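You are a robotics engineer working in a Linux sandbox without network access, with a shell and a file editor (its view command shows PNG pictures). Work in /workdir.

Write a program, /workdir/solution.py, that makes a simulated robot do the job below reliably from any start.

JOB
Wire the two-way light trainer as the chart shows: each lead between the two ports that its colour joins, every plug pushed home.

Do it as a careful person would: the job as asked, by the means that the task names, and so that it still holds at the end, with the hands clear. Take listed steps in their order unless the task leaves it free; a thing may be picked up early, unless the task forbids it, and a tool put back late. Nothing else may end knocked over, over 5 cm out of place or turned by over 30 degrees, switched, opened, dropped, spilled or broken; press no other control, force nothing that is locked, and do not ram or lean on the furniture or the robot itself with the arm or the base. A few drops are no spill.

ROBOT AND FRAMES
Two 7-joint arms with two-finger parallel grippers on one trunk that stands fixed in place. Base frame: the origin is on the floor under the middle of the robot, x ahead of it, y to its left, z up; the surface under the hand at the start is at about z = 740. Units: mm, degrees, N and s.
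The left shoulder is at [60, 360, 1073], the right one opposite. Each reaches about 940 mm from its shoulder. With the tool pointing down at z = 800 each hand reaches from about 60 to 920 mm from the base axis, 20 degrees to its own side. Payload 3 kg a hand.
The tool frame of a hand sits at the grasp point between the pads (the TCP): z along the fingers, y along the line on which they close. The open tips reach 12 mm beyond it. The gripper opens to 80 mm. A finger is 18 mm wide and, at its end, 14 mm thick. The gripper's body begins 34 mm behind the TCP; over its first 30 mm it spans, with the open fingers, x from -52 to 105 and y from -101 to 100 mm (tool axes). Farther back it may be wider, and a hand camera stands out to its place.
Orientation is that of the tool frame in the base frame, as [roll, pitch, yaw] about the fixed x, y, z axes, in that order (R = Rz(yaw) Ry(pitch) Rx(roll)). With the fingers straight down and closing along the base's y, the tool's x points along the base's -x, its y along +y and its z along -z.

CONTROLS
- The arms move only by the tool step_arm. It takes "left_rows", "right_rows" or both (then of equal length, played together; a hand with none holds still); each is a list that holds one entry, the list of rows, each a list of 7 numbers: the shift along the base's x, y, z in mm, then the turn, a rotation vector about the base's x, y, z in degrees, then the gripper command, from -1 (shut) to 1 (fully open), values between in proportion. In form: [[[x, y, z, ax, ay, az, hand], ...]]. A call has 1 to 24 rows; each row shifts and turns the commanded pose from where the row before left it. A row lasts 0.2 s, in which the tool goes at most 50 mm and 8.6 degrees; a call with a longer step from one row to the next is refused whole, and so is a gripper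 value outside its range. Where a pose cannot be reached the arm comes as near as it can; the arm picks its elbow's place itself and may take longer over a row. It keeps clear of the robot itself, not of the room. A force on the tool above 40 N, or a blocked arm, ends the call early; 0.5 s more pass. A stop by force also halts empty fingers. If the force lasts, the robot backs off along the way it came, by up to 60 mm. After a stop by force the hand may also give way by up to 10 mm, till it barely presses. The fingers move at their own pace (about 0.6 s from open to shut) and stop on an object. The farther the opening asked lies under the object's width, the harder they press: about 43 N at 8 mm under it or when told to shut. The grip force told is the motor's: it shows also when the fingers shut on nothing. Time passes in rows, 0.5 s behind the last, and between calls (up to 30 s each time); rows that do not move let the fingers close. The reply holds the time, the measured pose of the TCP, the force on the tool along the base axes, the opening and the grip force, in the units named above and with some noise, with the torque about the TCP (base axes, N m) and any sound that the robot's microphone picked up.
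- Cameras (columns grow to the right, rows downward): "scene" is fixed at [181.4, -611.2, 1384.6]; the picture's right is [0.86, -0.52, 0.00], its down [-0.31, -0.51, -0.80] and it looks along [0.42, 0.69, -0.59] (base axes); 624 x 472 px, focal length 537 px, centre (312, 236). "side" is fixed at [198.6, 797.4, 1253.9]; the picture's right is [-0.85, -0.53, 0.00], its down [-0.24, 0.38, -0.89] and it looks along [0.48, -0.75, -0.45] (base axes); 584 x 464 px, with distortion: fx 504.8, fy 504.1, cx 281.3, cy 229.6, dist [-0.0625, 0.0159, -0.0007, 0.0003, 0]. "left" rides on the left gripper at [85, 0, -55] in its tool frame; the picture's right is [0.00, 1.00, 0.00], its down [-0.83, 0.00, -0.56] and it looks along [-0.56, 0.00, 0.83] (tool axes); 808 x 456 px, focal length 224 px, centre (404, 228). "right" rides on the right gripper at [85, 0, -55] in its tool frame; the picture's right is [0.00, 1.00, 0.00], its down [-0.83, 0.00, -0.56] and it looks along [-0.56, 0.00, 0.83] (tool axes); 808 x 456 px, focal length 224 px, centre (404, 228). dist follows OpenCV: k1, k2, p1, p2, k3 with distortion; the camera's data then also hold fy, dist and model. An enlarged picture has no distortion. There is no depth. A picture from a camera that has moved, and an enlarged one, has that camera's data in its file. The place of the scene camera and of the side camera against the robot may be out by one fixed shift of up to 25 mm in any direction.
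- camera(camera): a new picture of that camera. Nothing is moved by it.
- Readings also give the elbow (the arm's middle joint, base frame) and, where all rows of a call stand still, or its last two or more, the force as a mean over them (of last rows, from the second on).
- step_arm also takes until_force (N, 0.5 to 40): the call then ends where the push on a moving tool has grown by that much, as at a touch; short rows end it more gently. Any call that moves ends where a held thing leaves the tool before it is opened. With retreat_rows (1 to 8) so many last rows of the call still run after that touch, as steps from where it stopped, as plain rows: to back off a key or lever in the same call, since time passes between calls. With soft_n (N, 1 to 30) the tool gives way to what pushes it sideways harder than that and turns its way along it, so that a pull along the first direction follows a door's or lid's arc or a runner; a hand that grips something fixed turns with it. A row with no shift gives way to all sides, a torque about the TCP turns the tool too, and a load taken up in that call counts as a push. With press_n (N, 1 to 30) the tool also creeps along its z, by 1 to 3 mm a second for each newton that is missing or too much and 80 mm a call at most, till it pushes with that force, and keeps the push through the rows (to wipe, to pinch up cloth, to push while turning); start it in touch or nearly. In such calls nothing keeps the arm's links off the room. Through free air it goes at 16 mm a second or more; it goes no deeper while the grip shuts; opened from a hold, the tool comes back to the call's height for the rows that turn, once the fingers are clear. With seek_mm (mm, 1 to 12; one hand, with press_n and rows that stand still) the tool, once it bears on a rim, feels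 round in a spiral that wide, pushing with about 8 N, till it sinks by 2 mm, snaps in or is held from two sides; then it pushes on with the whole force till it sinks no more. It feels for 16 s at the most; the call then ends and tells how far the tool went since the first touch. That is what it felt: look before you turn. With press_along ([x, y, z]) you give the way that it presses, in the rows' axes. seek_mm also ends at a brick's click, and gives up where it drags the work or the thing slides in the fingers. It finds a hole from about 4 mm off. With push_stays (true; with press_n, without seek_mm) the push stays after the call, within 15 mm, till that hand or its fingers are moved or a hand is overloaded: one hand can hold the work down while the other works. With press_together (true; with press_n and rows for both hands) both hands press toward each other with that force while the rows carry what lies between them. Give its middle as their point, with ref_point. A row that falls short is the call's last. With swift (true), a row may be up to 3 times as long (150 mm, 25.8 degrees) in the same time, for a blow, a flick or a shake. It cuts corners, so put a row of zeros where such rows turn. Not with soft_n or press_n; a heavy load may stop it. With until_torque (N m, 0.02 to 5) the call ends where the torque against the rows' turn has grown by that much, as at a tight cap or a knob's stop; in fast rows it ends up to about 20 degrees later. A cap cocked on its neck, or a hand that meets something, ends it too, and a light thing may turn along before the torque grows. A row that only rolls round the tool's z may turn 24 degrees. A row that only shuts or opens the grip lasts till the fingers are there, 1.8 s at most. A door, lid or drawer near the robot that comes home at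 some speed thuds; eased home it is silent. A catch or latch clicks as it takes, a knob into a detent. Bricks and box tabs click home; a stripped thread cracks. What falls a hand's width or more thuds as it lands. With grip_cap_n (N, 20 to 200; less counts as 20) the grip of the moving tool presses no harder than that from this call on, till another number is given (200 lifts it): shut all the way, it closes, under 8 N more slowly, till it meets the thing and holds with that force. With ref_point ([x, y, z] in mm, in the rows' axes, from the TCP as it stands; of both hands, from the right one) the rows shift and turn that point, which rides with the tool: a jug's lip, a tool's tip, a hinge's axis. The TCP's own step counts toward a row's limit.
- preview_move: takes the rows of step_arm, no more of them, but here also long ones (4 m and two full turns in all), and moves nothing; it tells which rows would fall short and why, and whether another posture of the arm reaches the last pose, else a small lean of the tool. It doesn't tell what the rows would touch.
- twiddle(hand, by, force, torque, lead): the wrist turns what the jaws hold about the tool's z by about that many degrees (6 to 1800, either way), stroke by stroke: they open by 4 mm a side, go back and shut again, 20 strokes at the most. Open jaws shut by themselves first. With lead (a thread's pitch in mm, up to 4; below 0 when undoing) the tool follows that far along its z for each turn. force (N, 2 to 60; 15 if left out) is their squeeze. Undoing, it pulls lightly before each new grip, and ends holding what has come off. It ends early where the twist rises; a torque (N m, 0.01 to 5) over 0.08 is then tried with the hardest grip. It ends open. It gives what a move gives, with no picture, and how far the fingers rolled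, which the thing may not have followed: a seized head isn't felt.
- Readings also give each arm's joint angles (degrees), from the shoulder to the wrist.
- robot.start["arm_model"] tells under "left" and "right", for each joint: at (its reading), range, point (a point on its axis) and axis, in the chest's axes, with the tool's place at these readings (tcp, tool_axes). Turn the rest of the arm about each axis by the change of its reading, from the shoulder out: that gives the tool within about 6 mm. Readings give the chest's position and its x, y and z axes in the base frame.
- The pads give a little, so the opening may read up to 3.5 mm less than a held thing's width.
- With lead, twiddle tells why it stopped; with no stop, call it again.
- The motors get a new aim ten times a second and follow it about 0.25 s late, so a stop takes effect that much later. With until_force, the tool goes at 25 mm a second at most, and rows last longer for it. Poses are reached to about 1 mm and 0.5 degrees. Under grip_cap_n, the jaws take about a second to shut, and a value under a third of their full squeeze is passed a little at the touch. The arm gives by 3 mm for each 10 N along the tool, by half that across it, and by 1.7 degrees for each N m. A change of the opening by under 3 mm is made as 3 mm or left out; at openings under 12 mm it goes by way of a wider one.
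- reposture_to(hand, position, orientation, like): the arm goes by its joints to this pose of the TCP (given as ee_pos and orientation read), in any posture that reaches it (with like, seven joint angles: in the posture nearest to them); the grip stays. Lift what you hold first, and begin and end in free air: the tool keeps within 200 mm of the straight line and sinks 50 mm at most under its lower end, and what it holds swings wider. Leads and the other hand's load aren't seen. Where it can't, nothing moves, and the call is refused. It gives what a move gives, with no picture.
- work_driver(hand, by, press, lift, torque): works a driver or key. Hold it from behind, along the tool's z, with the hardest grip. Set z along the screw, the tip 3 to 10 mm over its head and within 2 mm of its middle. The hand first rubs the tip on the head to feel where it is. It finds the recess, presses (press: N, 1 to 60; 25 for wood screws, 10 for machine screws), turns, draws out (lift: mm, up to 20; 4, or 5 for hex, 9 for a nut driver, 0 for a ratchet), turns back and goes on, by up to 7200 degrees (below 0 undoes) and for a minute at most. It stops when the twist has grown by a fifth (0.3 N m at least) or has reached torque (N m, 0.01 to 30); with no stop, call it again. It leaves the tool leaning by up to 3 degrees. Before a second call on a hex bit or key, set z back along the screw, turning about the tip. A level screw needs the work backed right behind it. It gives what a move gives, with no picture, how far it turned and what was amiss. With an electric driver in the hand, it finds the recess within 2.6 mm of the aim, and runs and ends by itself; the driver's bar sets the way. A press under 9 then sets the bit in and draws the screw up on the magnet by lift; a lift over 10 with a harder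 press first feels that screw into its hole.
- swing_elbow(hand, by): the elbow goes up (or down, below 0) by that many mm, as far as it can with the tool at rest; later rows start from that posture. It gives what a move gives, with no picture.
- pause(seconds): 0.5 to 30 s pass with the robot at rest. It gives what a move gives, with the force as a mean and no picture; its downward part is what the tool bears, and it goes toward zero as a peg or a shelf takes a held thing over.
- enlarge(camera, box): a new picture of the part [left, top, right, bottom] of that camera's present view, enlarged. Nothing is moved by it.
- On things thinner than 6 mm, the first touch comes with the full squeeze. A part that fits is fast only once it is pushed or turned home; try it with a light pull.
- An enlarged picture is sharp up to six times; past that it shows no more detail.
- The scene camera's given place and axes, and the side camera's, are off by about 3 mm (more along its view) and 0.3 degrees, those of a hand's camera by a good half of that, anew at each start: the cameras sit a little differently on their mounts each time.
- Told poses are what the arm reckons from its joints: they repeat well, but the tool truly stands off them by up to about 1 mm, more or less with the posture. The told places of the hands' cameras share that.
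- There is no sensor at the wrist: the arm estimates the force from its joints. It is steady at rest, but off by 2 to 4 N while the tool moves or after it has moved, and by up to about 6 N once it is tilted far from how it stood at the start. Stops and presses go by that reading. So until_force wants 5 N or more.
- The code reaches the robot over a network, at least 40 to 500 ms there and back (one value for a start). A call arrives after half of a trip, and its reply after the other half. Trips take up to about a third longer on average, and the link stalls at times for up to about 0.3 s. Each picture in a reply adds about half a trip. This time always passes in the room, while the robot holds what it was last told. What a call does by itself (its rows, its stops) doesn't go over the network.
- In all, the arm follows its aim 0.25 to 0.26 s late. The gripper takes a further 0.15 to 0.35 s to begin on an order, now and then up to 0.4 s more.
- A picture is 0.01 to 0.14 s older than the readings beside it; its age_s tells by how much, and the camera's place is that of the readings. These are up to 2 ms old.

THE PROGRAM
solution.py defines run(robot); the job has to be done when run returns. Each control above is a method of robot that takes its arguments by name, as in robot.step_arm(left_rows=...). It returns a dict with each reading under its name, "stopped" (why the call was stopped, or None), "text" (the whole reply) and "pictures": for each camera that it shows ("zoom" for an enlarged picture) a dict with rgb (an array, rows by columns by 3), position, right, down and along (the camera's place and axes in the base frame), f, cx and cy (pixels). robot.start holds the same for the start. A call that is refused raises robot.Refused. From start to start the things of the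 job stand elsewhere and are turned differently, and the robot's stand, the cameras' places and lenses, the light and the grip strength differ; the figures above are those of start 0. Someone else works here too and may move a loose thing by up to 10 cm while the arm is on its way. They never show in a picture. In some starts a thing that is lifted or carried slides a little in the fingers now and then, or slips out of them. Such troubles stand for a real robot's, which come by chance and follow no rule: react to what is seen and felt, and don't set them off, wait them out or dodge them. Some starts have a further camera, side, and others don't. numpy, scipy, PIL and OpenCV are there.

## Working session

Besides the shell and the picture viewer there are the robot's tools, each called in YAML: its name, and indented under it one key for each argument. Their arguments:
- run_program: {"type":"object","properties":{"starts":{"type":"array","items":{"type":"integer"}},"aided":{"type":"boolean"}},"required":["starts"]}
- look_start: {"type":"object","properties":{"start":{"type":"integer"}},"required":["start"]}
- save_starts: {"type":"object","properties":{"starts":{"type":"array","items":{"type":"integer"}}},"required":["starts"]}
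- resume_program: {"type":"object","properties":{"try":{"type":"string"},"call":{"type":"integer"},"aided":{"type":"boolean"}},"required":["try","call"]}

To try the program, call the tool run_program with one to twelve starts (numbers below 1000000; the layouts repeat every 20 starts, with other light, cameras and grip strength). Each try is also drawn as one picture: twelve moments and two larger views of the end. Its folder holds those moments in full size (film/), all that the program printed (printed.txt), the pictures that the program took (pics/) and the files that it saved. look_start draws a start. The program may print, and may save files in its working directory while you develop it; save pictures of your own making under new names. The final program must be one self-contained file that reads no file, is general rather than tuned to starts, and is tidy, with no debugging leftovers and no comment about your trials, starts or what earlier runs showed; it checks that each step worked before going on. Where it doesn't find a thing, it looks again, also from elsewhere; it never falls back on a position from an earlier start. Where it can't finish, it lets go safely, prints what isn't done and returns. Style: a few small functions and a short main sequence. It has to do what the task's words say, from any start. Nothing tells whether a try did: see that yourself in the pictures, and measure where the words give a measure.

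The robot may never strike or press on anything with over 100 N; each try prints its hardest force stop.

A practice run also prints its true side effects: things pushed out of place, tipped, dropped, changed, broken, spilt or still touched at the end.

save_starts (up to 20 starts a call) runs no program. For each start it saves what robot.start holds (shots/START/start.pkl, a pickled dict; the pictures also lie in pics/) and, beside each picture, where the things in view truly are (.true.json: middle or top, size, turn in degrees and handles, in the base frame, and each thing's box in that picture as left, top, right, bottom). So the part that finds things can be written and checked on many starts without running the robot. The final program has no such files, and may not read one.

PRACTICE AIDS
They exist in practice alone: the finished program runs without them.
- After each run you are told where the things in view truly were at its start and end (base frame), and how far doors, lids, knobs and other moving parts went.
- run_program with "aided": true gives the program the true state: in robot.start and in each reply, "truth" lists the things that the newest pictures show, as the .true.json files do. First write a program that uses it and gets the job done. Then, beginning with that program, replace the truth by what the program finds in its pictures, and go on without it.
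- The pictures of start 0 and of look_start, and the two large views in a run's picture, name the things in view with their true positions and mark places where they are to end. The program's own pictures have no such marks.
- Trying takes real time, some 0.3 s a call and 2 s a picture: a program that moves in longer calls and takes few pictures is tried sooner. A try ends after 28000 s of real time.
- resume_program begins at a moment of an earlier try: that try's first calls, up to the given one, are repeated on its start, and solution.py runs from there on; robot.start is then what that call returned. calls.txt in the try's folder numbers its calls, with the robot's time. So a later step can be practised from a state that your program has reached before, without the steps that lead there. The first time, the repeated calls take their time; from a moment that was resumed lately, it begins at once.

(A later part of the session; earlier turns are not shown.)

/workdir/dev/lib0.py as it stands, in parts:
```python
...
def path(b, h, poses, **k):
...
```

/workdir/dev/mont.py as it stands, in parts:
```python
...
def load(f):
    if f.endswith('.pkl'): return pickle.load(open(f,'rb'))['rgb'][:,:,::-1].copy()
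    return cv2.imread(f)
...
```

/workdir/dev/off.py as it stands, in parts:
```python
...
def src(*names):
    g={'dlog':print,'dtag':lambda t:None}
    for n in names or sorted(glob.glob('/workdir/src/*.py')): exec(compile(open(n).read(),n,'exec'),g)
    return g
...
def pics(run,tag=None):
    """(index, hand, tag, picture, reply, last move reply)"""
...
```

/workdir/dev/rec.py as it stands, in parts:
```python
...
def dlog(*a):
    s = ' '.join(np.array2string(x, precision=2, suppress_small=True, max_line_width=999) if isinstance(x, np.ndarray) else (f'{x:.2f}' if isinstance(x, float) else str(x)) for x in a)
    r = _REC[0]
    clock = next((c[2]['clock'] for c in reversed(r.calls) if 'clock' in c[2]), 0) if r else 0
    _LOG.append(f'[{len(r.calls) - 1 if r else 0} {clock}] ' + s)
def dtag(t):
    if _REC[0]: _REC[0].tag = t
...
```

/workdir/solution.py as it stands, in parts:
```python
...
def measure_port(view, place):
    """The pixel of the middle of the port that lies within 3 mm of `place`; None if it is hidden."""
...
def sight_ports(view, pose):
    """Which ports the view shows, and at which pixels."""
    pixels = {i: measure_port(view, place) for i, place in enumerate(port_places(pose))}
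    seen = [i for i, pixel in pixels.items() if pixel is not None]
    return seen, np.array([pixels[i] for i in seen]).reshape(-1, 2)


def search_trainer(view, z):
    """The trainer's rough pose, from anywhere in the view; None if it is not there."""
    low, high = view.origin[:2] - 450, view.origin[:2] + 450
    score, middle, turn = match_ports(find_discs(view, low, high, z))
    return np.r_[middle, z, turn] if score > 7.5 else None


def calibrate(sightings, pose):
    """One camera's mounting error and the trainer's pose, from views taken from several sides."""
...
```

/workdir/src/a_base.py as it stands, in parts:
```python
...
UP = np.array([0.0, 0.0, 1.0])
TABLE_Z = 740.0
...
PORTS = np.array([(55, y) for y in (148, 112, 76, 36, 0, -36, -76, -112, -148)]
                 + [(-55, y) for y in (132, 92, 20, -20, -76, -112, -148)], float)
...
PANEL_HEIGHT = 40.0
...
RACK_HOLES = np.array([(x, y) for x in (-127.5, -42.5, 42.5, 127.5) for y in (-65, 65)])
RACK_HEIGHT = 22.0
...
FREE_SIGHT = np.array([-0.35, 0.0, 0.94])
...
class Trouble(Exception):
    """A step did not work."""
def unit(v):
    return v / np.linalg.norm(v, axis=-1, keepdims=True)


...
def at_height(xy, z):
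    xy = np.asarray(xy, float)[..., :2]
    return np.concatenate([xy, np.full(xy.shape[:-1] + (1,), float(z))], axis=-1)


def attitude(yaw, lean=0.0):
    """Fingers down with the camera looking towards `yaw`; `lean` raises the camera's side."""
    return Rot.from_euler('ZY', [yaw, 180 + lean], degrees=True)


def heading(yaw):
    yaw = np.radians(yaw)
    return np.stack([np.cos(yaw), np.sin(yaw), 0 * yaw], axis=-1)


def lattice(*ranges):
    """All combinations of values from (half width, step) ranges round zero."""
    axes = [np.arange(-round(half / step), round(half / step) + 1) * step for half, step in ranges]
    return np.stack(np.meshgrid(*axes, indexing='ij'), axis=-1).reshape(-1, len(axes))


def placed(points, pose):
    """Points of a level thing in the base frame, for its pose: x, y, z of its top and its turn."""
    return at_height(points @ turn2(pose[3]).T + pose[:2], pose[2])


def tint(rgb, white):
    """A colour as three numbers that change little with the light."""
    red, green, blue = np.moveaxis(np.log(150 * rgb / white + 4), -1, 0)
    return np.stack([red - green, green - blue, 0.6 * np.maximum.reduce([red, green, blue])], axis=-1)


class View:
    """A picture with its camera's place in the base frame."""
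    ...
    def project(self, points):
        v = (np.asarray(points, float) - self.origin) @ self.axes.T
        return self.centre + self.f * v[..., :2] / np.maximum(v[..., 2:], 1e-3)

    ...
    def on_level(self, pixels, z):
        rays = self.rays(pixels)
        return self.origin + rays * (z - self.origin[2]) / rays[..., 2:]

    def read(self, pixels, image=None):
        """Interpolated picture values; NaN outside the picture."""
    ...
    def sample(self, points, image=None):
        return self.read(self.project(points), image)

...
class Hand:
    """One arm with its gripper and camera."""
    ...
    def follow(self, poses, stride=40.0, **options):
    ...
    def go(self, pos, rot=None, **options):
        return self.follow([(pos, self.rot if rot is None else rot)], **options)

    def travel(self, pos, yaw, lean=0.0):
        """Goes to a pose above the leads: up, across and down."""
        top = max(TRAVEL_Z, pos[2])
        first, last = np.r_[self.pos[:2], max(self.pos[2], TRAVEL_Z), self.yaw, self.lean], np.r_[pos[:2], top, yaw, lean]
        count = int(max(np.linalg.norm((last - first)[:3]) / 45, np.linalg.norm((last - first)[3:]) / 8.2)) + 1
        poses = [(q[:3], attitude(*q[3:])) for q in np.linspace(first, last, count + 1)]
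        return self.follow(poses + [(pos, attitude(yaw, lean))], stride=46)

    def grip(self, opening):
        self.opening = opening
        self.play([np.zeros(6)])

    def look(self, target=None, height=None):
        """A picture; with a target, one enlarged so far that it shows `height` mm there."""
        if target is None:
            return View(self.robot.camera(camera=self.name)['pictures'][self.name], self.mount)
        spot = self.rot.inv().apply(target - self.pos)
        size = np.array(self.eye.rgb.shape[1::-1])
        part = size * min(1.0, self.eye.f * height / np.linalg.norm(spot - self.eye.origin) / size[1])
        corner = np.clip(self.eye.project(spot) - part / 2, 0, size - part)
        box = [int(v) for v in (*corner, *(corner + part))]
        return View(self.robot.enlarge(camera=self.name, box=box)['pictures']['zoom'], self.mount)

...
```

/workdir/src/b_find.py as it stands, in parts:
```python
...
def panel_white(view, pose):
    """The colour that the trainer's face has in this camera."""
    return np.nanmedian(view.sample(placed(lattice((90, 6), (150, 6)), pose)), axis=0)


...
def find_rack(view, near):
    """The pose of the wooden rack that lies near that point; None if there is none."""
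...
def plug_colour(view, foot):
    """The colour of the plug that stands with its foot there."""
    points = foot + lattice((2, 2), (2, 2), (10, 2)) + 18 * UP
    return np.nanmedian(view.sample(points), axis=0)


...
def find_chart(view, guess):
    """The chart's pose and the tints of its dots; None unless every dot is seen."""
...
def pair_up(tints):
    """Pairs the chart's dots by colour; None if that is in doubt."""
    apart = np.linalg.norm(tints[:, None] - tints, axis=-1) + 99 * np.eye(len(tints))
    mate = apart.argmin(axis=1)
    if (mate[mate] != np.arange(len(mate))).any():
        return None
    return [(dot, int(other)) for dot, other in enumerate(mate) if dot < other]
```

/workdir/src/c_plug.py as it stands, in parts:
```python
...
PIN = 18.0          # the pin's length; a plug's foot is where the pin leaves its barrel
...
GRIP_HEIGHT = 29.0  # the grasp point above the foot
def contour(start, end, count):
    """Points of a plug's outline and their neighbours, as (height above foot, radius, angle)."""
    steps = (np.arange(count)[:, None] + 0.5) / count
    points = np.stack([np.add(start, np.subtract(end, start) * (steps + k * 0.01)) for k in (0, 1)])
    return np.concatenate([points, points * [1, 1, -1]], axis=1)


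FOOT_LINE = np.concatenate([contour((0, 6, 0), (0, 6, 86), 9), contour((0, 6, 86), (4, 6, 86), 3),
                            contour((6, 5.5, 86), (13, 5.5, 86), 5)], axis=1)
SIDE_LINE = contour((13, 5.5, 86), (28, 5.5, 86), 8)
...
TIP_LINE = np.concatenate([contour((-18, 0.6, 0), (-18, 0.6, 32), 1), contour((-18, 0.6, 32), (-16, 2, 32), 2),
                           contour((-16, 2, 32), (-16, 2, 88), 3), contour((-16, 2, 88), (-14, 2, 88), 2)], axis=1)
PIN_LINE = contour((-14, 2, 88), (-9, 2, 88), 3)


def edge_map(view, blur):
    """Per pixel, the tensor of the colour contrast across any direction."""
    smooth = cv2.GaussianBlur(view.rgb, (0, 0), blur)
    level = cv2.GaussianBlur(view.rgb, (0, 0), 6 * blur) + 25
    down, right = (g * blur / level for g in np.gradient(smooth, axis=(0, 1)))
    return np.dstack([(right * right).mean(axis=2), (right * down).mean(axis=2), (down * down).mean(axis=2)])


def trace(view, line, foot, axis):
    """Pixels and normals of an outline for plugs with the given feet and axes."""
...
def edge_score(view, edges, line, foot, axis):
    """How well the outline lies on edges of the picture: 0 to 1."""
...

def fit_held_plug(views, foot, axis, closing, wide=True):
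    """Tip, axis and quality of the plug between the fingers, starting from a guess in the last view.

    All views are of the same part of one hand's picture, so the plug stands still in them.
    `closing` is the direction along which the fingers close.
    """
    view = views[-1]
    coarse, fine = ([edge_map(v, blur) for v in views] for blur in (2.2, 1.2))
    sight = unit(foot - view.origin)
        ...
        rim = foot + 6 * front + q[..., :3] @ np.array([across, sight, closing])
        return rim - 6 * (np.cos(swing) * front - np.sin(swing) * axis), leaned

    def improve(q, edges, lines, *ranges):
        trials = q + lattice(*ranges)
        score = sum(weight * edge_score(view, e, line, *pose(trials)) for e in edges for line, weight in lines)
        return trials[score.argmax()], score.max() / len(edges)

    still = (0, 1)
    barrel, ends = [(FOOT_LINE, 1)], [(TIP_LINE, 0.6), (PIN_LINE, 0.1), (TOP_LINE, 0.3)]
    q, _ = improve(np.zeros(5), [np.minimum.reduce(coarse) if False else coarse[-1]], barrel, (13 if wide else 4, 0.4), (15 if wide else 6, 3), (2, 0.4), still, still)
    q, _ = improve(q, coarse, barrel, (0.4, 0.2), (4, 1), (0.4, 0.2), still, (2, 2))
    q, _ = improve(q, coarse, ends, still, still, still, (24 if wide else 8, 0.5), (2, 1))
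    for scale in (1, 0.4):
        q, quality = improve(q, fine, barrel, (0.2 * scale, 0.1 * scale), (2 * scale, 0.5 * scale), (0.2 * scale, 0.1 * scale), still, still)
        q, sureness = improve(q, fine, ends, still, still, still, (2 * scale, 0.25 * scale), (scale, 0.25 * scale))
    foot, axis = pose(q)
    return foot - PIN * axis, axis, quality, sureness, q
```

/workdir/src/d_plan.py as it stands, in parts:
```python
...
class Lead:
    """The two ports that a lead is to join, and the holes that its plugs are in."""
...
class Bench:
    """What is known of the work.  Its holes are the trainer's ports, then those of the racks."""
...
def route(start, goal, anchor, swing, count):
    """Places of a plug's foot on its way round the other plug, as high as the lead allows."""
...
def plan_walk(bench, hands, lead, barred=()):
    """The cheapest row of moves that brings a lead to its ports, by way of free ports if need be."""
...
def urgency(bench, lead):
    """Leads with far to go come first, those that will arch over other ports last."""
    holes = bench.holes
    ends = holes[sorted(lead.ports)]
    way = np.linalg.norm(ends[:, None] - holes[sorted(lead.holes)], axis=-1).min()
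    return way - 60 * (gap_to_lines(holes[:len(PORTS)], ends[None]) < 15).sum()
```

```bash
cd /workdir && python3 - <<'E'
a=open('src/a_base.py').read()
i=a.index('    def look(self, target=None')
a=a[:i]+'''    def box_round(self, target, height):
        """The part of the camera's picture that shows `height` mm at `target`."""
        spot = self.rot.inv().apply(target - self.pos)
        size = np.array(self.eye.rgb.shape[1::-1])
        part = size * min(1.0, self.eye.f * height / np.linalg.norm(spot - self.eye.origin) / size[1])
        corner = np.clip(self.eye.project(spot) - part / 2, 0, size - part)
        return [int(v) for v in (*corner, *(corner + part))]

    def look(self, box=None):
        if box is None:
            return View(self.robot.camera(camera=self.name)['pictures'][self.name], self.mount)
        return View(self.robot.enlarge(camera=self.name, box=box)['pictures']['zoom'], self.mount)

    def look_from(self, target, yaw, lean, distance, height):
        """Brings `target` into the part of the picture that the fingers leave free, and looks."""
        self.travel(target - attitude(yaw, lean).apply(self.eye.origin + distance * FREE_SIGHT), yaw, lean)
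        return self.look(self.box_round(target, height))
'''
open('src/a_base.py','w').write(a)
c=open('src/c_plug.py').read()
i=c.index('def fit_held_plug')
c=c[:i]+'''def find_standing_plug(view, foot):
    """Foot, axis and quality of the plug that stands near that place."""
    edges = edge_map(view, 1.8)
    q = np.zeros(4)
    still = (0, 1)
    for ranges in (((7, 0.4), (7, 0.4), still, still), ((0.8, 0.2), (0.8, 0.2), (0.09, 0.015), (0.09, 0.015))):
        trials = q + lattice(*ranges)
        feet, axes = foot + at_height(trials[:, :2], 0), unit(at_height(trials[:, 2:], 1))
        score = edge_score(view, edges, FOOT_LINE, feet, axes) + 0.3 * edge_score(view, edges, SIDE_LINE, feet, axes)
        best = score.argmax()
        q = trials[best]
    return feet[best], axes[best], score[best] / 1.3


def rides_along(first, second, level):
    """Per pixel of the second view: above 0 if it moved with the camera, below 0 if it lies on the level."""
    pixels = np.mgrid[:second.rgb.shape[0], :second.rgb.shape[1]][::-1].transpose(1, 2, 0) + 0.5
    before, now = (np.log(cv2.GaussianBlur(view.rgb, (0, 0), 1.2) + 15) for view in (first, second))
    ground = first.sample(second.on_level(pixels, level), before)
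    now -= np.nanmedian(now - ground, axis=(0, 1))
    off_ground, off_hand = (np.minimum(np.linalg.norm(now - other, axis=2), 0.4) for other in (ground, before))
    return np.nan_to_num(off_ground - off_hand).astype(np.float32) / 0.4


class HeldPlugFit:
    """Fits a plug's pose between the fingers, starting from a guess of its foot and axis.

    The views are of the same part of one hand's picture, so the plug stands still in them.
    The pose is five numbers: shifts across the view, along it and along the closing line, and two leans.
    """

    def __init__(self, views, foot, axis, closing):
        self.view, self.foot, self.axis, self.closing = views[-1], foot, axis, closing
        self.coarse, self.fine = ([edge_map(view, blur) for view in views] for blur in (2.2, 1.2))
        sight = unit(foot - self.view.origin)
        self.shifts = np.array([unit(np.cross(closing, sight)), sight, closing])
        self.front = np.cross(axis, closing) * np.sign(np.cross(axis, closing) @ -sight)
        self.best = np.zeros(5)

    def pose(self, q):
        """Foot and axis.  The plug swings about the nearest point of its foot's rim, which the picture pins best."""
        swing = np.radians(q[..., 3:4])
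        axis = unit(np.cos(swing) * self.axis + np.sin(swing) * self.front + np.radians(q[..., 4:5]) * self.closing)
        rim = self.foot + 6 * self.front + q[..., :3] @ self.shifts
        return rim - 6 * (np.cos(swing) * self.front - np.sin(swing) * self.axis), axis

    def improve(self, score, *ranges):
        trials = self.best + lattice(*ranges)
        scores = score(*self.pose(trials))
        self.best = trials[scores.argmax()]
        return scores.max()

    def outline(self, maps, line):
        return lambda foot, axis: np.mean([edge_score(self.view, edges, line, foot, axis) for edges in maps], axis=0)

    def barrel(self, reach):
        """Fits the barrel's lower end within `reach` mm of the guess; gives the fit's quality."""
        self.improve(self.outline(self.coarse, FOOT_LINE), (reach, 0.4), (reach, 3), (2, 0.4), STILL, STILL)
        self.improve(self.outline(self.coarse, FOOT_LINE), (0.4, 0.2), (4, 1), (0.4, 0.2), STILL, (2, 2))
        return self.improve(self.outline(self.fine, FOOT_LINE), (0.2, 0.05), (2, 0.25), (0.2, 0.05), STILL, STILL)

    def pin(self, riding):
        """Fits the lean to the pin's end; gives the fit's quality."""
        def score(foot, axis):
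            inside, beyond = (np.nan_to_num(self.view.read(trace(self.view, line, foot, axis)[0], riding)).mean(axis=-1)
                              for line in (IN_TIP, PAST_TIP))
            return (inside - beyond) / 2 + self.outline(self.fine[-1:], TIP_LINE)(foot, axis)

        self.improve(score, STILL, STILL, STILL, (22, 0.5), (3, 1))
        self.improve(self.outline(self.fine, FOOT_LINE), (0.2, 0.05), (2, 0.25), (0.2, 0.05), STILL, STILL)
        return self.improve(score, STILL, STILL, STILL, (2, 0.25), (1, 0.25))
'''
c=c.replace('''PIN_LINE = contour((-14, 2, 88), (-9, 2, 88), 3)
''','''IN_TIP = contour((-17, 0.8, 90), (-13, 0.8, 90), 6)
PAST_TIP = contour((-23, 0.8, 90), (-19.5, 0.8, 90), 6)
STILL = (0, 1)
''').replace("    still = (0, 1)\n","").replace("still, still)","STILL, STILL)")
open('src/c_plug.py','w').write(c)
E
cat > src/e_act.py <<'E'


# ---------------------------------------------------------------- the survey

def park(hand):
    hand.opening = 80.0
    hand.travel(np.array([430.0, hand.side * 430.0, 1060.0]), 0.0)


def glimpse_trainer(robot, hands):
    """The trainer's rough pose, from where the hands are or from higher up."""
    def views():
        for hand in hands:
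            yield View(robot.start['pictures'][hand.name])
        for x, hand in itertools.product((480.0, 620.0), hands):
            hand.travel(np.array([x, hand.side * 120.0, 1080.0]), 0.0, 10.0)
            yield hand.look()
            park(hand)

    for view in views():
        pose = search_trainer(view, TABLE_Z + PANEL_HEIGHT)
        if pose is not None:
            return pose
    raise Trouble('the trainer was not found')


def measure_trainer(hand, pose):
    """Looks at the trainer from several sides, which gives its pose and how the camera sits."""
    target = pose[:3] + [-20, 45 * hand.side, 0]
    sightings = []
    for turn, lean in ((0, -18), (50, 15), (110, -5), (165, 18)):
        dtag('cal')
        view = hand.look_from(target, -hand.side * turn, lean, 250, 330)
        rough = search_trainer(view, pose[2])
        if rough is not None:
            sightings.append((view, *sight_ports(view, rough)))
            hand.white = panel_white(view, rough)
    sightings = [sighting for sighting in sightings if len(sighting[1]) >= 6]
    if len(sightings) < 3:
        raise Trouble('the trainer was not seen clearly')
    hand.mount, pose, error = calibrate(sightings, pose)
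    dlog('cal', hand.name, hand.mount, pose, error, [len(s[1]) for s in sightings])
    if error > 0.8:
        raise Trouble('the views of the trainer do not agree')
    return pose


def survey_rack(hand, trainer):
    """The pose of the rack on this hand's side, and the tint of each of its leads."""
    near = trainer[:3] + [40, 300 * hand.side, RACK_HEIGHT - PANEL_HEIGHT]
    for distance in (320, 420, 320, 360):
        dtag('rack')
        view = hand.look_from(near, -hand.side * 90, 20, distance, 300)
        rack = find_rack(view, near)
        if rack is not None and (np.abs(rack[:2] - near[:2]) < (90, 45)).all():
            colours = [plug_colour(view, foot) for foot in placed(RACK_HOLES, rack)]
            return rack, tint(np.reshape(colours, (-1, 2, 3)).mean(axis=1), hand.white)
        near = near if rack is None else rack[:3]
    raise Trouble('the %s rack was not found' % hand.name)


def read_chart(hand, trainer):
    """The chart's pose, the pairs of ports that it joins, and each pair's tint."""
    for shift in ((310, 0), (290, -90), (290, 90), (340, -40), (260, 40)):
        dtag('chart')
        guess = trainer[:3] + [*shift, 50]
        found = find_chart(hand.look_from(guess, 0.0, -38, 400, 370), guess)
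        pairs = found and pair_up(found[1])
        if pairs:
            return found[0], pairs, np.array([found[1][list(pair)].mean(axis=0) for pair in pairs])
    raise Trouble('the chart could not be read')


def survey(robot, hands):
    trainer = glimpse_trainer(robot, hands)
    poses, racks, tints = [], [], []
    park(hands[1])
    for hand in hands:
        poses.append(measure_trainer(hand, trainer))
        if hand is hands[0]:
            chart, pairs, inks = read_chart(hand, poses[0])
        rack, rack_tints = survey_rack(hand, poses[-1])
        racks.append(rack)
        tints.extend(rack_tints)
        park(hand)
    apart = np.linalg.norm(inks[:, None] - np.array(tints), axis=-1)
    leads = [Lead(pairs[pair], len(PORTS) + 2 * row + np.arange(2), tints[row])
             for pair, row in zip(*linear_sum_assignment(apart ** 2))]
    dlog('leads', [(lead.name, (min(lead.holes) - 16) // 2) for lead in leads]); dlog(inks); dlog(np.array(tints))
    return Bench(np.mean(poses, axis=0), racks, chart, leads)


# ---------------------------------------------------------------- moving a plug

def pick(bench, move):
    """Grips the plug and draws it out; gives its tip and axis in the hand's frame."""
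    hand, foot = move.hand, bench.holes[move.source]
    back = -heading(move.pick_yaw)
    hand.opening = 26.0
    dtag('pre')
    hand.travel(foot + GRIP_HEIGHT * UP + RUN_UP * (back + 0.75 * UP), move.pick_yaw, move.lean)
    seen, axis, quality = find_standing_plug(hand.look(hand.box_round(foot + 15 * UP, 70)), foot)
    dlog('stand', seen - foot, np.degrees(axis[:2]), quality)
    grasp = seen + GRIP_HEIGHT * UP
    dtag('grasp')
    hand.follow([(grasp + 20 * UP + 10 * back, hand.rot), (grasp + 10 * UP, hand.rot), (grasp, hand.rot)], stride=12)
    hand.grip(0)
    dlog('grip', hand.width, hand.force)
    if not 8 < hand.width < 14:
        raise Trouble('the plug was not gripped')
    tip, axis = hand.rot.inv().apply([seen - PIN * UP - hand.pos, UP])
    dtag('pull')
    if not hand.go(hand.pos + (PIN + 14) * UP, stride=5):
        raise Trouble('the plug did not come out')
    dlog('pulled', hand.width, hand.force, hand.reply['text'].count('heard'))
    return tip, axis


def carry(bench, move):
    hand, holes = move.hand, bench.holes
    count = int(max(abs(move.place_yaw - move.pick_yaw) / 6.4, abs(move.swing) / 10, 12)) + 2
    points, turned = route(holes[move.source], holes[move.target], holes[move.anchor], move.swing, count)
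    yaws = move.pick_yaw + turned * (move.place_yaw - move.pick_yaw)
    dtag('carry')
    if not hand.follow([(point + GRIP_HEIGHT * UP, attitude(yaw, move.lean)) for point, yaw in zip(points, yaws)]):
        raise Trouble('the hand was stopped on its way: %s' % hand.reply['stopped'])
    dlog('carried', hand.width, hand.force)


def hold_upright(hand, tip, axis, place, **options):
    """Brings the held plug's tip to `place`, with the plug upright."""
    rot = Rot.align_vectors([UP], [hand.rot.apply(axis)])[0] * hand.rot
    return hand.go(place - rot.apply(tip), rot, **options)


def aim(bench, move, tip, axis):
    """Measures the port and the held plug in two pictures; gives the port, and the plug's tip and axis."""
    hand, port = move.hand, bench.holes[move.target]
    for _ in range(4):
        hold_upright(hand, tip, axis, port + 16 * UP, stride=15)
        dtag('first')
        box = hand.box_round(port + 38 * UP, 66)
        first = hand.look(box)
        pixel = measure_port(first, port)
        if pixel is not None:
            port = first.on_level(pixel, port[2])
        hold_upright(hand, tip, axis, port + 7 * unit(first.origin - port - 16 * UP * 0), stride=15)
        dtag('second')
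        second = hand.look(box)
        fit = HeldPlugFit([first, second], hand.pos + hand.rot.apply(tip + PIN * axis), hand.rot.apply(axis),
                          hand.rot.apply([0, 1, 0]))
        barrel = fit.barrel(9)
        pin = fit.pin(rides_along(first, second, port[2]))
        foot, upward = fit.pose(fit.best)
        before = tip
        tip, axis = hand.rot.inv().apply([foot - PIN * upward - hand.pos, upward])
        axis = unit(axis * [1, 0, 1])
        dlog('aim', pixel is not None, port - bench.holes[move.target], 'q', fit.best, barrel, pin, 'tip', tip, np.degrees(np.arcsin(axis[0])))
        if np.linalg.norm(tip - before) < 3 and abs(fit.best[3]) < 4:
            break
    return port, tip, axis


def insert(bench, move, tip, axis):
    hand = move.hand
    dtag('wide'); hand.look()
    for _ in range(3):
        port, tip, axis = aim(bench, move, tip, axis)
        dtag('enter')
        hold_upright(hand, tip, axis, port + 4 * UP)
        hold_upright(hand, tip, axis, port - 9 * UP, stride=2.2, until_force=7)
        depth = port[2] - (hand.pos + hand.rot.apply(tip))[2]
        dlog('enter', depth, hand.reply['stopped'], hand.force)
        if depth > 5:
            dtag('push')
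            hand.go(hand.pos - (PIN + 8 - depth) * UP, stride=2, until_force=25)
            depth = port[2] - (hand.pos + hand.rot.apply(tip))[2]
            snapped = 'snap' in hand.reply['text']
            dlog('push', depth, hand.reply['stopped'], hand.force, snapped)
            if snapped:
                return
        dtag('miss'); hand.look(hand.box_round(port + 20 * UP, 66))
        hand.go(hand.pos + (depth + 10) * UP, stride=6)
    raise Trouble('the plug did not go in')


def move_plug(bench, lead, move):
    dlog('MOVE', lead.name, move.hand.name, move[1:4], np.array(move[4:]))
    tip, axis = pick(bench, move)
    carry(bench, move)
    insert(bench, move, tip, axis)
    dtag('release')
    move.hand.grip(22.0)
    move.hand.go(move.hand.pos + 30 * UP, stride=10)
    lead.holes = {move.anchor, move.target}
    lead.twist += move.swing * (move.anchor < len(PORTS))


def run(robot):
    hands = [Hand(robot, 'left'), Hand(robot, 'right')]
    bench = survey(robot, hands)
    busy = None
    for lead in sorted(bench.leads, key=lambda lead: -urgency(bench, lead)):
        for move in plan_walk(bench, hands, lead):
            if busy not in (None, move.hand):
                park(busy)
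            busy = move.hand
            move_plug(bench, lead, move)
    park(busy)
E
cat > dev/build.sh <<'E'
#!/bin/sh
cd /workdir; cat src/*.py "$@" dev/rec.py > solution.py; python3 -m py_compile solution.py && echo built
E
chmod +x dev/build.sh; dev/build.sh
cat > tmp/t.py <<'E'
import sys,time; sys.path.insert(0,'dev')
from off import *; from viz import *
g=src(); globals().update(g)
L=pickle.load(open('dev/layouts.pkl','rb'))
for s in (0,1,8,12):
    l=L[s]; t0=time.time()
    v=View(pics(f'006_start{s}','chart')[-1][3]); r=find_chart(v,l['trainer'][:3]+[310,0,50]); print(pair_up(r[1]),time.time()-t0)
    for i,h,t,p,r,_ in pics(f'006_start{s}','rack')[1::2]:
        sd=1 if h=='left' else -1; t0=time.time()
        k=find_rack(View(p),l['trainer'][:3]+[40,300*sd,-18]); print(k[:2]-[l['x0']+127.5,l['yc']+300*sd],time.time()-t0)
    print(search_trainer(View(pics(f'006_start{s}','cal')[0][3]),780))
E
python3 tmp/t.py
```

```text
built
chart 15.95059156759649 [911.06 -87.49 833.5   -1.02  29.62  -0.39] 0.5843009423110743
[(0, 9), (1, 3), (2, 4), (5, 8), (6, 13), (7, 14), (10, 11), (12, 15)] 0.24416756629943848
rack [651.16 352.65   0.  ] 0.33993265
[-0.34 -1.35] 0.4791226387023926
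rack [ 650.66 -247.85   -0.  ] 0.33766723
[-0.84 -1.85] 0.3246958255767822
[605.07  55.61 780.    -0.2 ]
chart 15.912331456187626 [ 762.45 -213.68  827.92    2.56   29.56    0.47] 0.49348346910323926
[(0, 9), (1, 3), (2, 4), (5, 8), (6, 13), (7, 14), (10, 11), (12, 15)] 0.19789886474609375
rack [548.26 157.66  -0.01] 0.29592338
[-3.24  3.66] 0.31549549102783203
rack [ 551.51 -443.34    0.  ] 0.37358406
[0.01 2.66] 0.3292717933654785
[ 469.6  -125.2   780.     -0.13]
chart 15.97996561161784 [944.1   92.11 830.17  -1.2   30.    -0.04] 0.5946704877178206
[(0, 9), (1, 3), (2, 4), (5, 8), (6, 13), (7, 14), (10, 11), (12, 15)] 0.13844013214111328
rack [699.65 305.46   0.  ] 0.33577275
[-1.85  1.46] 0.42198729515075684
rack [ 701.4  -296.04    0.  ] 0.28715494
[-0.1  -0.04] 0.29126954078674316
[697.74  12.98 780.    -0.16]
chart 15.982670661284706 [985.86   6.06 833.36   1.17  30.51   0.17] 0.5632561155148323
[(0, 9), (1, 3), (2, 4), (5, 8), (6, 13), (7, 14), (10, 11), (12, 15)] 0.1670534610748291
rack [755.76 259.5    0.  ] 0.2567453
[4.26 5.5 ] 0.32904624938964844
rack [ 751.26 -344.5     0.  ] 0.34405056
[-0.24  1.5 ] 0.31703972816467285
[726.99 -58.77 780.    -0.07]
```

run_program:
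  starts: [0,4,9]
  aided: true

```text
start 0: the program ran to its end; ended at 28 s after 19 calls; force stops 0; side effects: none; picture: runs/009_start0/film.png
truly, at the start (base frame, mm): red lead middle [524.0, 354.0, 850.0]; red plug middle [524.0, 419.0, 773.0], turned -90.0 degrees; red plug middle [524.0, 289.0, 773.0], turned -90.0 degrees; green lead middle [609.0, 354.0, 850.0]; green plug middle [609.0, 419.0, 773.0], turned -90.0 degrees; green plug middle [609.0, 289.0, 773.0], turned -90.0 degrees; black lead middle [694.0, 354.0, 850.0]; black plug middle [694.0, 419.0, 773.0], turned -90.0 degrees; black plug middle [694.0, 289.0, 773.0], turned -90.0 degrees; brown lead middle [779.0, 354.0, 850.0]; brown plug middle [779.0, 419.0, 773.0], turned -90.0 degrees; brown plug middle [779.0, 289.0, 773.0], turned -90.0 degrees; blue lead middle [524.0, -246.0, 850.0]; blue plug middle [524.0, -181.0, 773.0], turned -90.0 degrees; blue plug middle [524.0, -311.0, 773.0], turned -90.0 degrees; orange lead middle [609.0, -246.0, 850.0]
truly, at the end (base frame, mm): red lead middle [524.0, 354.0, 850.0]; red plug middle [524.0, 419.0, 773.0], turned -90.0 degrees; red plug middle [524.0, 289.0, 773.0], turned -90.0 degrees; green lead middle [609.0, 354.0, 850.0]; green plug middle [609.0, 419.0, 773.0], turned -90.0 degrees; green plug middle [609.0, 289.0, 773.0], turned -90.0 degrees; black lead middle [694.0, 354.0, 850.0]; black plug middle [694.0, 419.0, 773.0], turned -90.0 degrees; black plug middle [694.0, 289.0, 773.0], turned -90.0 degrees; brown lead middle [779.0, 354.0, 850.0]; brown plug middle [779.0, 419.0, 773.0], turned -90.0 degrees; brown plug middle [779.0, 289.0, 773.0], turned -90.0 degrees; blue lead middle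 [524.0, -246.0, 850.0]; blue plug middle [524.0, -181.0, 773.0], turned -90.0 degrees; blue plug middle [524.0, -311.0, 773.0], turned -90.0 degrees; orange lead middle [609.0, -246.0, 850.0]
Traceback (most recent call last):
  File "solution.py", line 906, in run
    _run(r)
    ~~~~^^^
  File "solution.py", line 868, in run
    bench = survey(robot, hands)
  File "solution.py", line 748, in survey
    chart, pairs, inks = read_chart(hand, poses[0])
                         ~~~~~~~~~~^^^^^^^^^^^^^^^^
  File "solution.py", line 738, in read_chart
    raise Trouble('the chart could not be read')
<run_path>.Trouble: the chart could not be read

start 4: the program ran to its end; ended at 138 s after 75 calls; force stops 0; side effects: black lead b is still touched; black lead is still touched; picture: runs/009_start4/film.png
truly, at the start (base frame, mm): red lead middle [424.0, 254.0, 850.0]; red plug middle [424.0, 319.0, 773.0], turned -90.0 degrees; red plug middle [424.0, 189.0, 773.0], turned -90.0 degrees; green lead middle [509.0, 254.0, 850.0]; green plug middle [509.0, 319.0, 773.0], turned -90.0 degrees; green plug middle [509.0, 189.0, 773.0], turned -90.0 degrees; black lead middle [594.0, 254.0, 850.0]; black plug middle [594.0, 319.0, 773.0], turned -90.0 degrees; black plug middle [594.0, 189.0, 773.0], turned -90.0 degrees; brown lead middle [679.0, 254.0, 850.0]; brown plug middle [679.0, 319.0, 773.0], turned -90.0 degrees; brown plug middle [679.0, 189.0, 773.0], turned -90.0 degrees; blue lead middle [424.0, -346.0, 850.0]; blue plug middle [424.0, -281.0, 773.0], turned -90.0 degrees; blue plug middle [424.0, -411.0, 773.0], turned -90.0 degrees; orange lead middle [509.0, -346.0, 850.0]
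truly, at the end (base frame, mm): red lead middle [424.0, 254.0, 850.0]; red plug middle [424.0, 319.0, 773.0], turned -90.0 degrees; red plug middle [424.0, 189.0, 773.0], turned -90.0 degrees; green lead middle [506.0, 234.0, 837.0]; green plug middle [509.0, 318.0, 773.0], turned -90.0 degrees; green plug middle [510.0, 189.0, 773.0], turned -89.0 degrees; black lead middle [626.0, -18.0, 867.0]; black plug middle [598.0, 46.0, 791.0], turned 66.0 degrees; black plug middle [609.0, -105.0, 820.0], turned -127.0 degrees; brown lead middle [675.0, 229.0, 834.0]; brown plug middle [679.0, 318.0, 773.0], turned -90.0 degrees; brown plug middle [679.0, 189.0, 773.0], turned -89.0 degrees; blue lead middle [424.0, -346.0, 850.0]; blue plug middle [424.0, -281.0, 773.0], turned -90.0 degrees; blue plug middle [424.0, -411.0, 773.0], turned -90.0 degrees; orange lead middle [509.0, -346.0, 850.0]
Traceback (most recent call last):
  File "solution.py", line 906, in run
    _run(r)
    ~~~~^^^
  File "solution.py", line 875, in run
    move_plug(bench, lead, move)
    ~~~~~~~~~^^^^^^^^^^^^^^^^^^^
  File "solution.py", line 858, in move_plug
    insert(bench, move, tip, axis)
    ~~~~~~^^^^^^^^^^^^^^^^^^^^^^^^
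  File "solution.py", line 851, in insert
    raise Trouble('the plug did not go in')
<run_path>.Trouble: the plug did not go in

start 9: the program ran to its end; ended at 347 s after 227 calls; force stops 0; side effects: yellow lead b is still touched; yellow lead is still touched; picture: runs/009_start9/film.png
truly, at the start (base frame, mm): red lead middle [474.0, 354.0, 850.0]; red plug middle [474.0, 419.0, 773.0], turned -90.0 degrees; red plug middle [474.0, 289.0, 773.0], turned -90.0 degrees; green lead middle [559.0, 354.0, 850.0]; green plug middle [559.0, 419.0, 773.0], turned -90.0 degrees; green plug middle [559.0, 289.0, 773.0], turned -90.0 degrees; black lead middle [644.0, 354.0, 850.0]; black plug middle [644.0, 419.0, 773.0], turned -90.0 degrees; black plug middle [644.0, 289.0, 773.0], turned -90.0 degrees; brown lead middle [729.0, 354.0, 850.0]; brown plug middle [729.0, 419.0, 773.0], turned -90.0 degrees; brown plug middle [729.0, 289.0, 773.0], turned -90.0 degrees; blue lead middle [474.0, -246.0, 850.0]; blue plug middle [474.0, -181.0, 773.0], turned -90.0 degrees; blue plug middle [474.0, -311.0, 773.0], turned -90.0 degrees; orange lead middle [559.0, -246.0, 850.0]
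truly, at the end (base frame, mm): red lead middle [474.0, 354.0, 850.0]; red plug middle [474.0, 419.0, 773.0], turned -90.0 degrees; red plug middle [474.0, 289.0, 773.0], turned -90.0 degrees; green lead middle [558.0, 353.0, 850.0]; green plug middle [558.0, 419.0, 773.0], turned -91.0 degrees; green plug middle [559.0, 289.0, 773.0], turned -89.0 degrees; black lead middle [573.0, -7.0, 865.0]; black plug middle [510.0, -27.0, 791.0], turned 151.0 degrees; black plug middle [619.0, -11.0, 791.0], turned -57.0 degrees; brown lead middle [718.0, 334.0, 838.0]; brown plug middle [728.0, 418.0, 773.0], turned -91.0 degrees; brown plug middle [730.0, 289.0, 773.0], turned -84.0 degrees; blue lead middle [581.0, 141.0, 847.0]; blue plug middle [591.0, 175.0, 791.0], turned 126.0 degrees; blue plug middle [603.0, 100.0, 791.0], turned 131.0 degrees; orange lead middle [557.0, -241.0, 849.0]
Traceback (most recent call last):
  File "solution.py", line 906, in run
    _run(r)
    ~~~~^^^
  File "solution.py", line 875, in run
    move_plug(bench, lead, move)
    ~~~~~~~~~^^^^^^^^^^^^^^^^^^^
  File "solution.py", line 858, in move_plug
    insert(bench, move, tip, axis)
    ~~~~~~^^^^^^^^^^^^^^^^^^^^^^^^
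  File "solution.py", line 851, in insert
    raise Trouble('the plug did not go in')
<run_path>.Trouble: the plug did not go in
```

```bash
cd /workdir
for s in 0 4 9; do echo == $s; grep -v -e '^ ' -e Traceback runs/009_start$s/log.txt | cut -c1-210 | head -90; done
```

```text
== 0
[9 14.0] cal left [ 0.34 -0.78 -2.07 -0.17  0.08 -0.52] [602.72  56.11 779.51  -0.2 ] 0.23 [16, 16, 15, 16]
[11 19.8] chart 12.77 [907.6  -86.7  831.19  -0.65  29.3    0.38] 53.77
[13 21.7] chart 14.66 [908.28 -86.62 831.1   -1.43  30.13   0.04] 0.55
[17 25.9] chart 13.61 [908.55 -86.62 831.29  -1.11  29.9    0.15] 1.05
[19 27.6] chart 12.45 [906.61 -87.15 831.6   -0.29  29.42   0.55] 47.22
<run_path>.Trouble: the chart could not be read

== 4
[9 16.4] cal left [-0.09  0.19  0.66 -0.04 -0.03 -0.13] [548.57 -32.87 779.08   0.07] 0.23 [16, 15, 15, 16]
[11 22.8] chart 14.12 [821.73 -24.98 830.99  -1.58  30.16   0.17] 0.59
[13 27.4] rack [551.57 255.13  -0.  ] 0.394545
[22 46.5] cal right [-0.14  0.03  3.25 -0.13 -0.08 -0.08] [547.23 -33.5  780.29   0.07] 0.09 [16, 15, 15, 16]
[24 50.7] rack [ 550.48 -345.75    0.  ] 0.4306001
[25 55.2] leads [('SUPPLY L - FUSE IN', np.int64(3)), ('SUPPLY N - LAMP N', np.int64(4)), ('SUPPLY E - LAMP E', np.int64(1)), ('LAMP L - UPSTAIRS COM', np.int64(6)), ('UPSTAIRS L1 - DOWNSTAIRS L1', np.int64(2))
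[25 55.2] [[ 0.46  0.33  2.63]
[25 55.2] [[ 1.    0.25  2.74]
[25 55.2] plan UPSTAIRS L1 - DOWNSTAIRS L1 14.63
[25 55.2] MOVE UPSTAIRS L1 - DOWNSTAIRS L1 left (np.int64(21), 2, np.int64(20)) [-91.28  62.74   4.   181.75]
[27 59.7] stand [-0.8  0.4  0. ] [0.   2.58] 0.67
[29 64.0] grip 10.90 [ 1.2 -0.9  3.2]
[30 66.2] pulled 10.90 [ 0.8 -0.4 -1.2] 0
[32 73.3] carried 10.90 [-0.5  1.7  0.4]
[37 76.9] aim True [ 0.03 -0.27  0.  ] q [ 0.15 -1.5  -0.15 -3.    0.75] 0.73 1.31 tip [-1.9  -0.74 46.69] 0.60
[39 81.3] enter 5.99 stopped in row 6 (left hand): the force on the tool changed by as much as was asked; the commanded pose now lies on the row's line, as far along as the tool got [1.  0.2 3.8]
[40 84.5] push 17.99 None [-2.2  2.3 16.5] True
[42 88.1] MOVE UPSTAIRS L1 - DOWNSTAIRS L1 left (np.int64(20), 6, 2) [-92.67  64.66   4.   182.38]
[45 95.2] stand [0.6 0.2 0. ] [1.71 4.28] 0.68
[47 99.5] grip 11.20 [-0.2  1.2  3. ]
[48 101.8] pulled 11.20 [ 1.4  0.9 -1. ] 0
[50 109.8] carried 11.20 [1.5 0.3 0.1]
[55 114.1] aim True [ 0.81 -0.37  0.  ] q [ 0.2  -1.5  -0.6  -1.25  0.  ] 0.71 1.36 tip [-1.04 -0.41 45.61] 2.35
[57 118.2] enter 4.90 stopped in row 6 (left hand): the force on the tool changed by as much as was asked; the commanded pose now lies on the row's line, as far along as the tool got [ 0.  -0.7  4.1]
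[63 122.9] aim True [ 0.53 -0.69  0.  ] q [ 0.6  -0.25  0.45  0.   -0.5 ] 0.73 1.23 tip [-0.44  0.19 45.87] 2.35
[65 127.2] enter 4.13 stopped in row 6 (left hand): the force on the tool changed by as much as was asked; the commanded pose now lies on the row's line, as far along as the tool got [0.3 0.5 0.7]
[71 132.0] aim True [ 0.72 -0.21  0.  ] q [ 0.25  1.    0.    0.5  -0.75] 0.73 1.22 tip [-1.15  0.43 46.68] 2.85
[73 136.1] enter 2.06 stopped in row 5 (left hand): the force on the tool changed by as much as was asked; the commanded pose now lies on the row's line, as far along as the tool got [-1.3 -0.4  1.7]
<run_path>.Trouble: the plug did not go in

== 9
[9 14.7] cal left [-0.81 -0.42  1.91  0.19 -0.02  0.08] [553.9   57.48 779.1    0.15] 0.15 [16, 15, 15, 16]
[11 20.9] chart 14.78 [880.06 127.82 830.71   2.32  29.72  -0.04] 0.45
[13 25.0] rack [601.9  354.98   0.  ] 0.43171078
[22 42.4] cal right [-0.05 -0.83  0.02 -0.13 -0.08  0.3 ] [554.31  58.06 780.24   0.15] 0.15 [16, 16, 15, 16]
[24 46.0] rack [ 603.06 -244.44    0.01] 0.4285717
[25 50.1] leads [('SUPPLY L - FUSE IN', np.int64(3)), ('SUPPLY N - LAMP N', np.int64(4)), ('SUPPLY E - LAMP E', np.int64(1)), ('LAMP L - UPSTAIRS COM', np.int64(6)), ('UPSTAIRS L1 - DOWNSTAIRS L1', np.int64(2))
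[25 50.1] [[ 0.46  0.33  2.64]
[25 50.1] [[ 0.84  0.34  2.74]
[25 50.1] plan UPSTAIRS L1 - DOWNSTAIRS L1 13.68
[25 50.1] MOVE UPSTAIRS L1 - DOWNSTAIRS L1 left (np.int64(21), 2, np.int64(20)) [-93.13  58.84   4.   162.21]
[27 54.4] stand [0.  0.2 0. ] [0.   3.43] 0.69
[29 58.0] grip 10.70 [-0.3 -0.2  4.1]
[30 60.0] pulled 10.70 [-2.  -1.6 -1.5] 0
[32 66.5] carried 10.70 [-2.  -0.4  2. ]
[37 68.9] aim True [-0.32 -0.78  0.  ] q [-1.6   1.5  -0.15 -1.25  0.5 ] 0.70 0.88 tip [-5.04  0.41 47.32] 2.55
[39 72.3] enter 7.05 None [-1.4  1.8  6.1]
[40 74.9] push 18.95 None [-8.6  3.  22.7] True
[42 78.2] MOVE UPSTAIRS L1 - DOWNSTAIRS L1 left (np.int64(20), 6, 2) [-105.82 -228.39    4.   -153.7 ]
[45 85.5] stand [ 0. -1.  0.] [3.43 0.86] 0.66
[47 89.1] grip 11.20 [1.  0.  1.2]
[48 91.1] pulled 11.20 [-0.5 -0.3  1.4] 0
[49 96.2] carried 11.20 [-0.9 -0.6  1. ]
[54 98.7] aim True [-0.35 -1.09  0.  ] q [-0.9  -1.   -0.95 -3.    0.5 ] 0.69 1.29 tip [-1.95 -0.65 45.92] 1.00
[56 102.3] enter 5.51 stopped in row 6 (left hand): the force on the tool changed by as much as was asked; the commanded pose now lies on the row's line, as far along as the tool got [-0.2 -0.9  3.3]
[57 105.2] push 17.81 None [-2.2  2.5 19.9] True
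[59 108.7] MOVE UPSTAIRS L1 - DOWNSTAIRS L1 left (2, 13, 6) [-85.16   4.49   4.    90.  ]
[62 115.2] stand [0.2 2.6 0. ] [ 0.   -5.14] 0.68
[64 118.6] grip 10.70 [-1.5  0.   2.9]
[65 120.6] pulled 10.70 [-0.6 -1.4 -0.7] 1
[66 124.7] carried 10.70 [ 0.6 -1.4  1.5]
[71 127.6] aim True [-0.96 -0.38  0.  ] q [-2.2   1.    0.05 10.5  -0.25] 0.71 0.89 tip [-8.69  0.7  44.58] 14.50
[75 130.4] aim True [-0.82 -0.33  0.  ] q [ -0.3    2.25   0.25 -10.    -0.25] 0.70 1.35 tip [-7.64  1.04 47.41] 4.50
[79 133.4] aim True [-1.1  -0.27  0.  ] q [-0.2  -2.   -0.3   0.5  -0.75] 0.71 1.32 tip [-6.45  0.96 45.85] 5.00
[81 136.6] enter 0.70 stopped in row 5 (left hand): the force on the tool changed by as much as was asked; the commanded pose now lies on the row's line, as far along as the tool got [-1.4  0.1  0.9]
[87 139.8] aim True [-0.96 -0.37  0.  ] q [ 0.45  2.25  0.   -2.75  0.25] 0.72 1.26 tip [-6.97  0.9  48.03] 2.25
[89 143.3] enter 5.62 stopped in row 7 (left hand): the force on the tool changed by as much as was asked; the commanded pose now lies on the row's line, as far along as the tool got [-0.6 -0.2  3.5]
[90 146.2] push 19.42 None [-3.9  1.4 17.1] True
[92 149.3] plan SUPPLY N - LAMP N 18.44
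[93 153.4] MOVE SUPPLY N - LAMP N right (np.int64(24), 15, np.int64(25)) [ 93.79 212.66   4.   150.28]
[95 158.0] stand [-1.   0.6  0. ] [ 0.86 -5.14] 0.65
[97 161.6] grip 11.10 [1.8 0.6 4.3]
[98 163.7] pulled 11.10 [ 1.8 -0.2 -0.7] 0
[99 168.5] carried 11.20 [-0.7 -1.3  2.1]
[104 171.2] aim True [-0.03 -0.73  0.  ] q [1.05 1.   2.1  0.25 0.5 ] 0.59 1.36 tip [-3.45  1.3  48.56] 4.35
[106 174.8] enter 5.16 stopped in row 6 (right hand): the force on the tool changed by as much as was asked; the commanded pose now lies on the row's line, as far along as the tool got [ 1.6 -3.1  1.6]
[107 177.6] push 19.05 None [-0.7 -6.6 19.4] True
[111 188.6] MOVE SUPPLY N - LAMP N left (np.int64(25), 12, 15) [  40.54  -87.71    4.   -142.11]
[113 193.4] stand [-1.8  0.2  0. ] [4.27 5.12] 0.61
[115 197.0] grip 10.70 [ 0.9 -2.1  3.2]
[116 199.1] pulled 10.70 [-1.7 -0.8  1.6] 0
[117 204.5] carried 10.70 [ 0.4 -0.6  1.3]
[122 207.8] aim True [-0.6  0.1  0. ] q [ 0.3  -1.75 -0.55 -3.5   0.5 ] 0.69 1.22 tip [-1.25  0.09 46.75] 0.60
[124 211.4] enter 4.83 stopped in row 6 (left hand): the force on the tool changed by as much as was asked; the commanded pose now lies on the row's line, as far along as the tool got [-1.   0.3  2.4]
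[130 214.8] aim True [-0.31 -0.07  0.  ] q [-0.15 -0.25  0.1  -1.    0.75] 0.69 1.20 tip [-0.86 -0.04 46.57] -0.40
[132 218.7] enter 6.84 stopped in row 6 (left hand): the force on the tool changed by as much as was asked; the commanded pose now lies on the row's line, as far along as the tool got [-1.1  0.4 -1.2]
[133 221.4] push 17.44 stopped in row 10 (left hand): the force on the tool changed by as much as was asked; the commanded pose now lies on the row's line, as far along as the tool got [-0.9  0.4  4.3] True
[136 227.9] MOVE SUPPLY N - LAMP N right (15, 3, 12) [104.66 211.35   4.   116.98]
[138 232.3] stand [ 0.4 -1.6  0. ] [-1.72  2.57] 0.65
[140 235.9] grip 11.20 [ 2.1 -2.2  3.5]
[141 238.0] pulled 11.20 [1.4 0.9 0.7] 1
[142 242.4] carried 11.20 [ 0.  -1.9  0.8]
[147 245.5] aim True [ 0.77 -1.39  0.  ] q [-0.55 -2.    0.65  0.25 -0.75] 0.64 0.97 tip [-2.92  0.62 45.37] 4.35
[149 248.8] enter 8.23 None [3.4 1.6 2.9]
[150 251.3] push 15.93 None [-0.1 -0.9 22.2] True
[154 261.9] MOVE SUPPLY N - LAMP N left (12, 1, 3) [  32.29  -82.01    4.   -116.98]
[156 265.7] stand [-2.8 -1.6  0. ] [5.13 1.71] 0.58
[158 269.4] grip 11.20 [-0.5  0.1  2.8]
[159 271.4] pulled 11.20 [-2.7 -0.9  1.5] 1
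[160 276.2] carried 11.20 [ 0.4 -1.6  1.1]
[165 279.1] aim True [-0.01 -0.02  0.  ] q [-0.2  -0.5  -0.25  0.25  1.75] 0.74 1.35 tip [-3.2  -0.61 46.68] 4.25
[167 282.8] enter 5.16 stopped in row 7 (left hand): the force on the tool changed by as much as was asked; the commanded pose now lies on the row's line, as far along as the tool got [ 0.  -0.5  3.6]
[168 285.6] push 17.86 None [-7.3  3.6 25.5] True
[170 288.9] plan UPSTAIRS L2 - DOWNSTAIRS L2 10.36
[171 292.6] MOVE UPSTAIRS L2 - DOWNSTAIRS L2 right (np.int64(30), 7, np.int64(31)) [  91.39  -51.86    4.   -142.38]
[173 297.2] stand [-0.8 -1.4  0. ] [ 0.   -0.86] 0.62
[175 300.8] grip 11.10 [ 2.8 -0.7  2.1]
[176 302.9] pulled 11.10 [ 2.4  0.  -0.6] 0
[178 309.3] carried 11.10 [ 2.4 -0.8  1.9]
[183 311.6] aim True [ 0.99 -0.75  0.  ] q [-0.75 -2.    1.7   0.5   0.25] 0.59 1.15 tip [-2.08  0.98 44.88] 4.50
[185 314.7] enter -0.93 stopped in row 4 (right hand): the force on the tool changed by as much as was asked; the commanded pose now lies on the row's line, as far along as the tool got [-0.4 -2.3  2.5]
[191 317.9] aim True [ 1.04 -0.94  0.  ] q [ 0.05 -0.25 -0.3  -4.75  2.5 ] 0.59 1.06 tip [-0.39 -0.1  45.28] -0.25
[195 320.7] aim True [ 1.02 -0.81  0.  ] q [ 0.3   1.5   0.8  11.25 -1.25] 0.59 0.87 tip [-4.67  1.08 45.03] 11.00
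[199 323.6] aim True [ 0.97 -0.91  0.  ] q [ -0.05  -1.     0.25 -12.75  -1.25] 0.60 1.09 tip [-0.1   1.72 45.95] -1.75
[203 326.4] aim True [ 1.12 -0.84  0.  ] q [-0.05  0.5  -0.6  19.75 -2.25] 0.59 0.67 tip [-6.32  1.83 43.34] 18.00
[205 329.6] enter -2.43 stopped in row 4 (right hand): the force on the tool changed by as much as was asked; the commanded pose now lies on the row's line, as far along as the tool got [-0.4 -1.4  1. ]
[211 332.8] aim True [ 0.88 -0.73  0.  ] q [ -0.05  -1.75  -0.85 -14.5    0.  ] 0.58 1.42 tip [-0.9   0.97 44.44] 3.50
[215 335.7] aim True [ 0.98 -0.77  0.  ] q [-0.1   1.75 -0.1  -5.    2.  ] 0.59 1.02 tip [-0.67  0.24 46.12] -1.50
[219 338.3] aim True [ 0.96 -0.71  0.  ] q [ 0.35 -0.25  0.9   4.5   0.25] 0.59 0.81 tip [-1.65  1.07 45.71] 3.00
[223 340.8] aim True [ 1.16 -1.19  0.  ] q [-0.45  0.25  0.15 -8.25 -0.75] 0.59 0.99 tip [ 0.46  1.45 46.37] -5.25
[225 344.4] enter -0.52 stopped in row 4 (right hand): the force on the tool changed by as much as was asked; the commanded pose now lies on the row's line, as far along as the tool got [ 0.1 -0.1  2.4]
```

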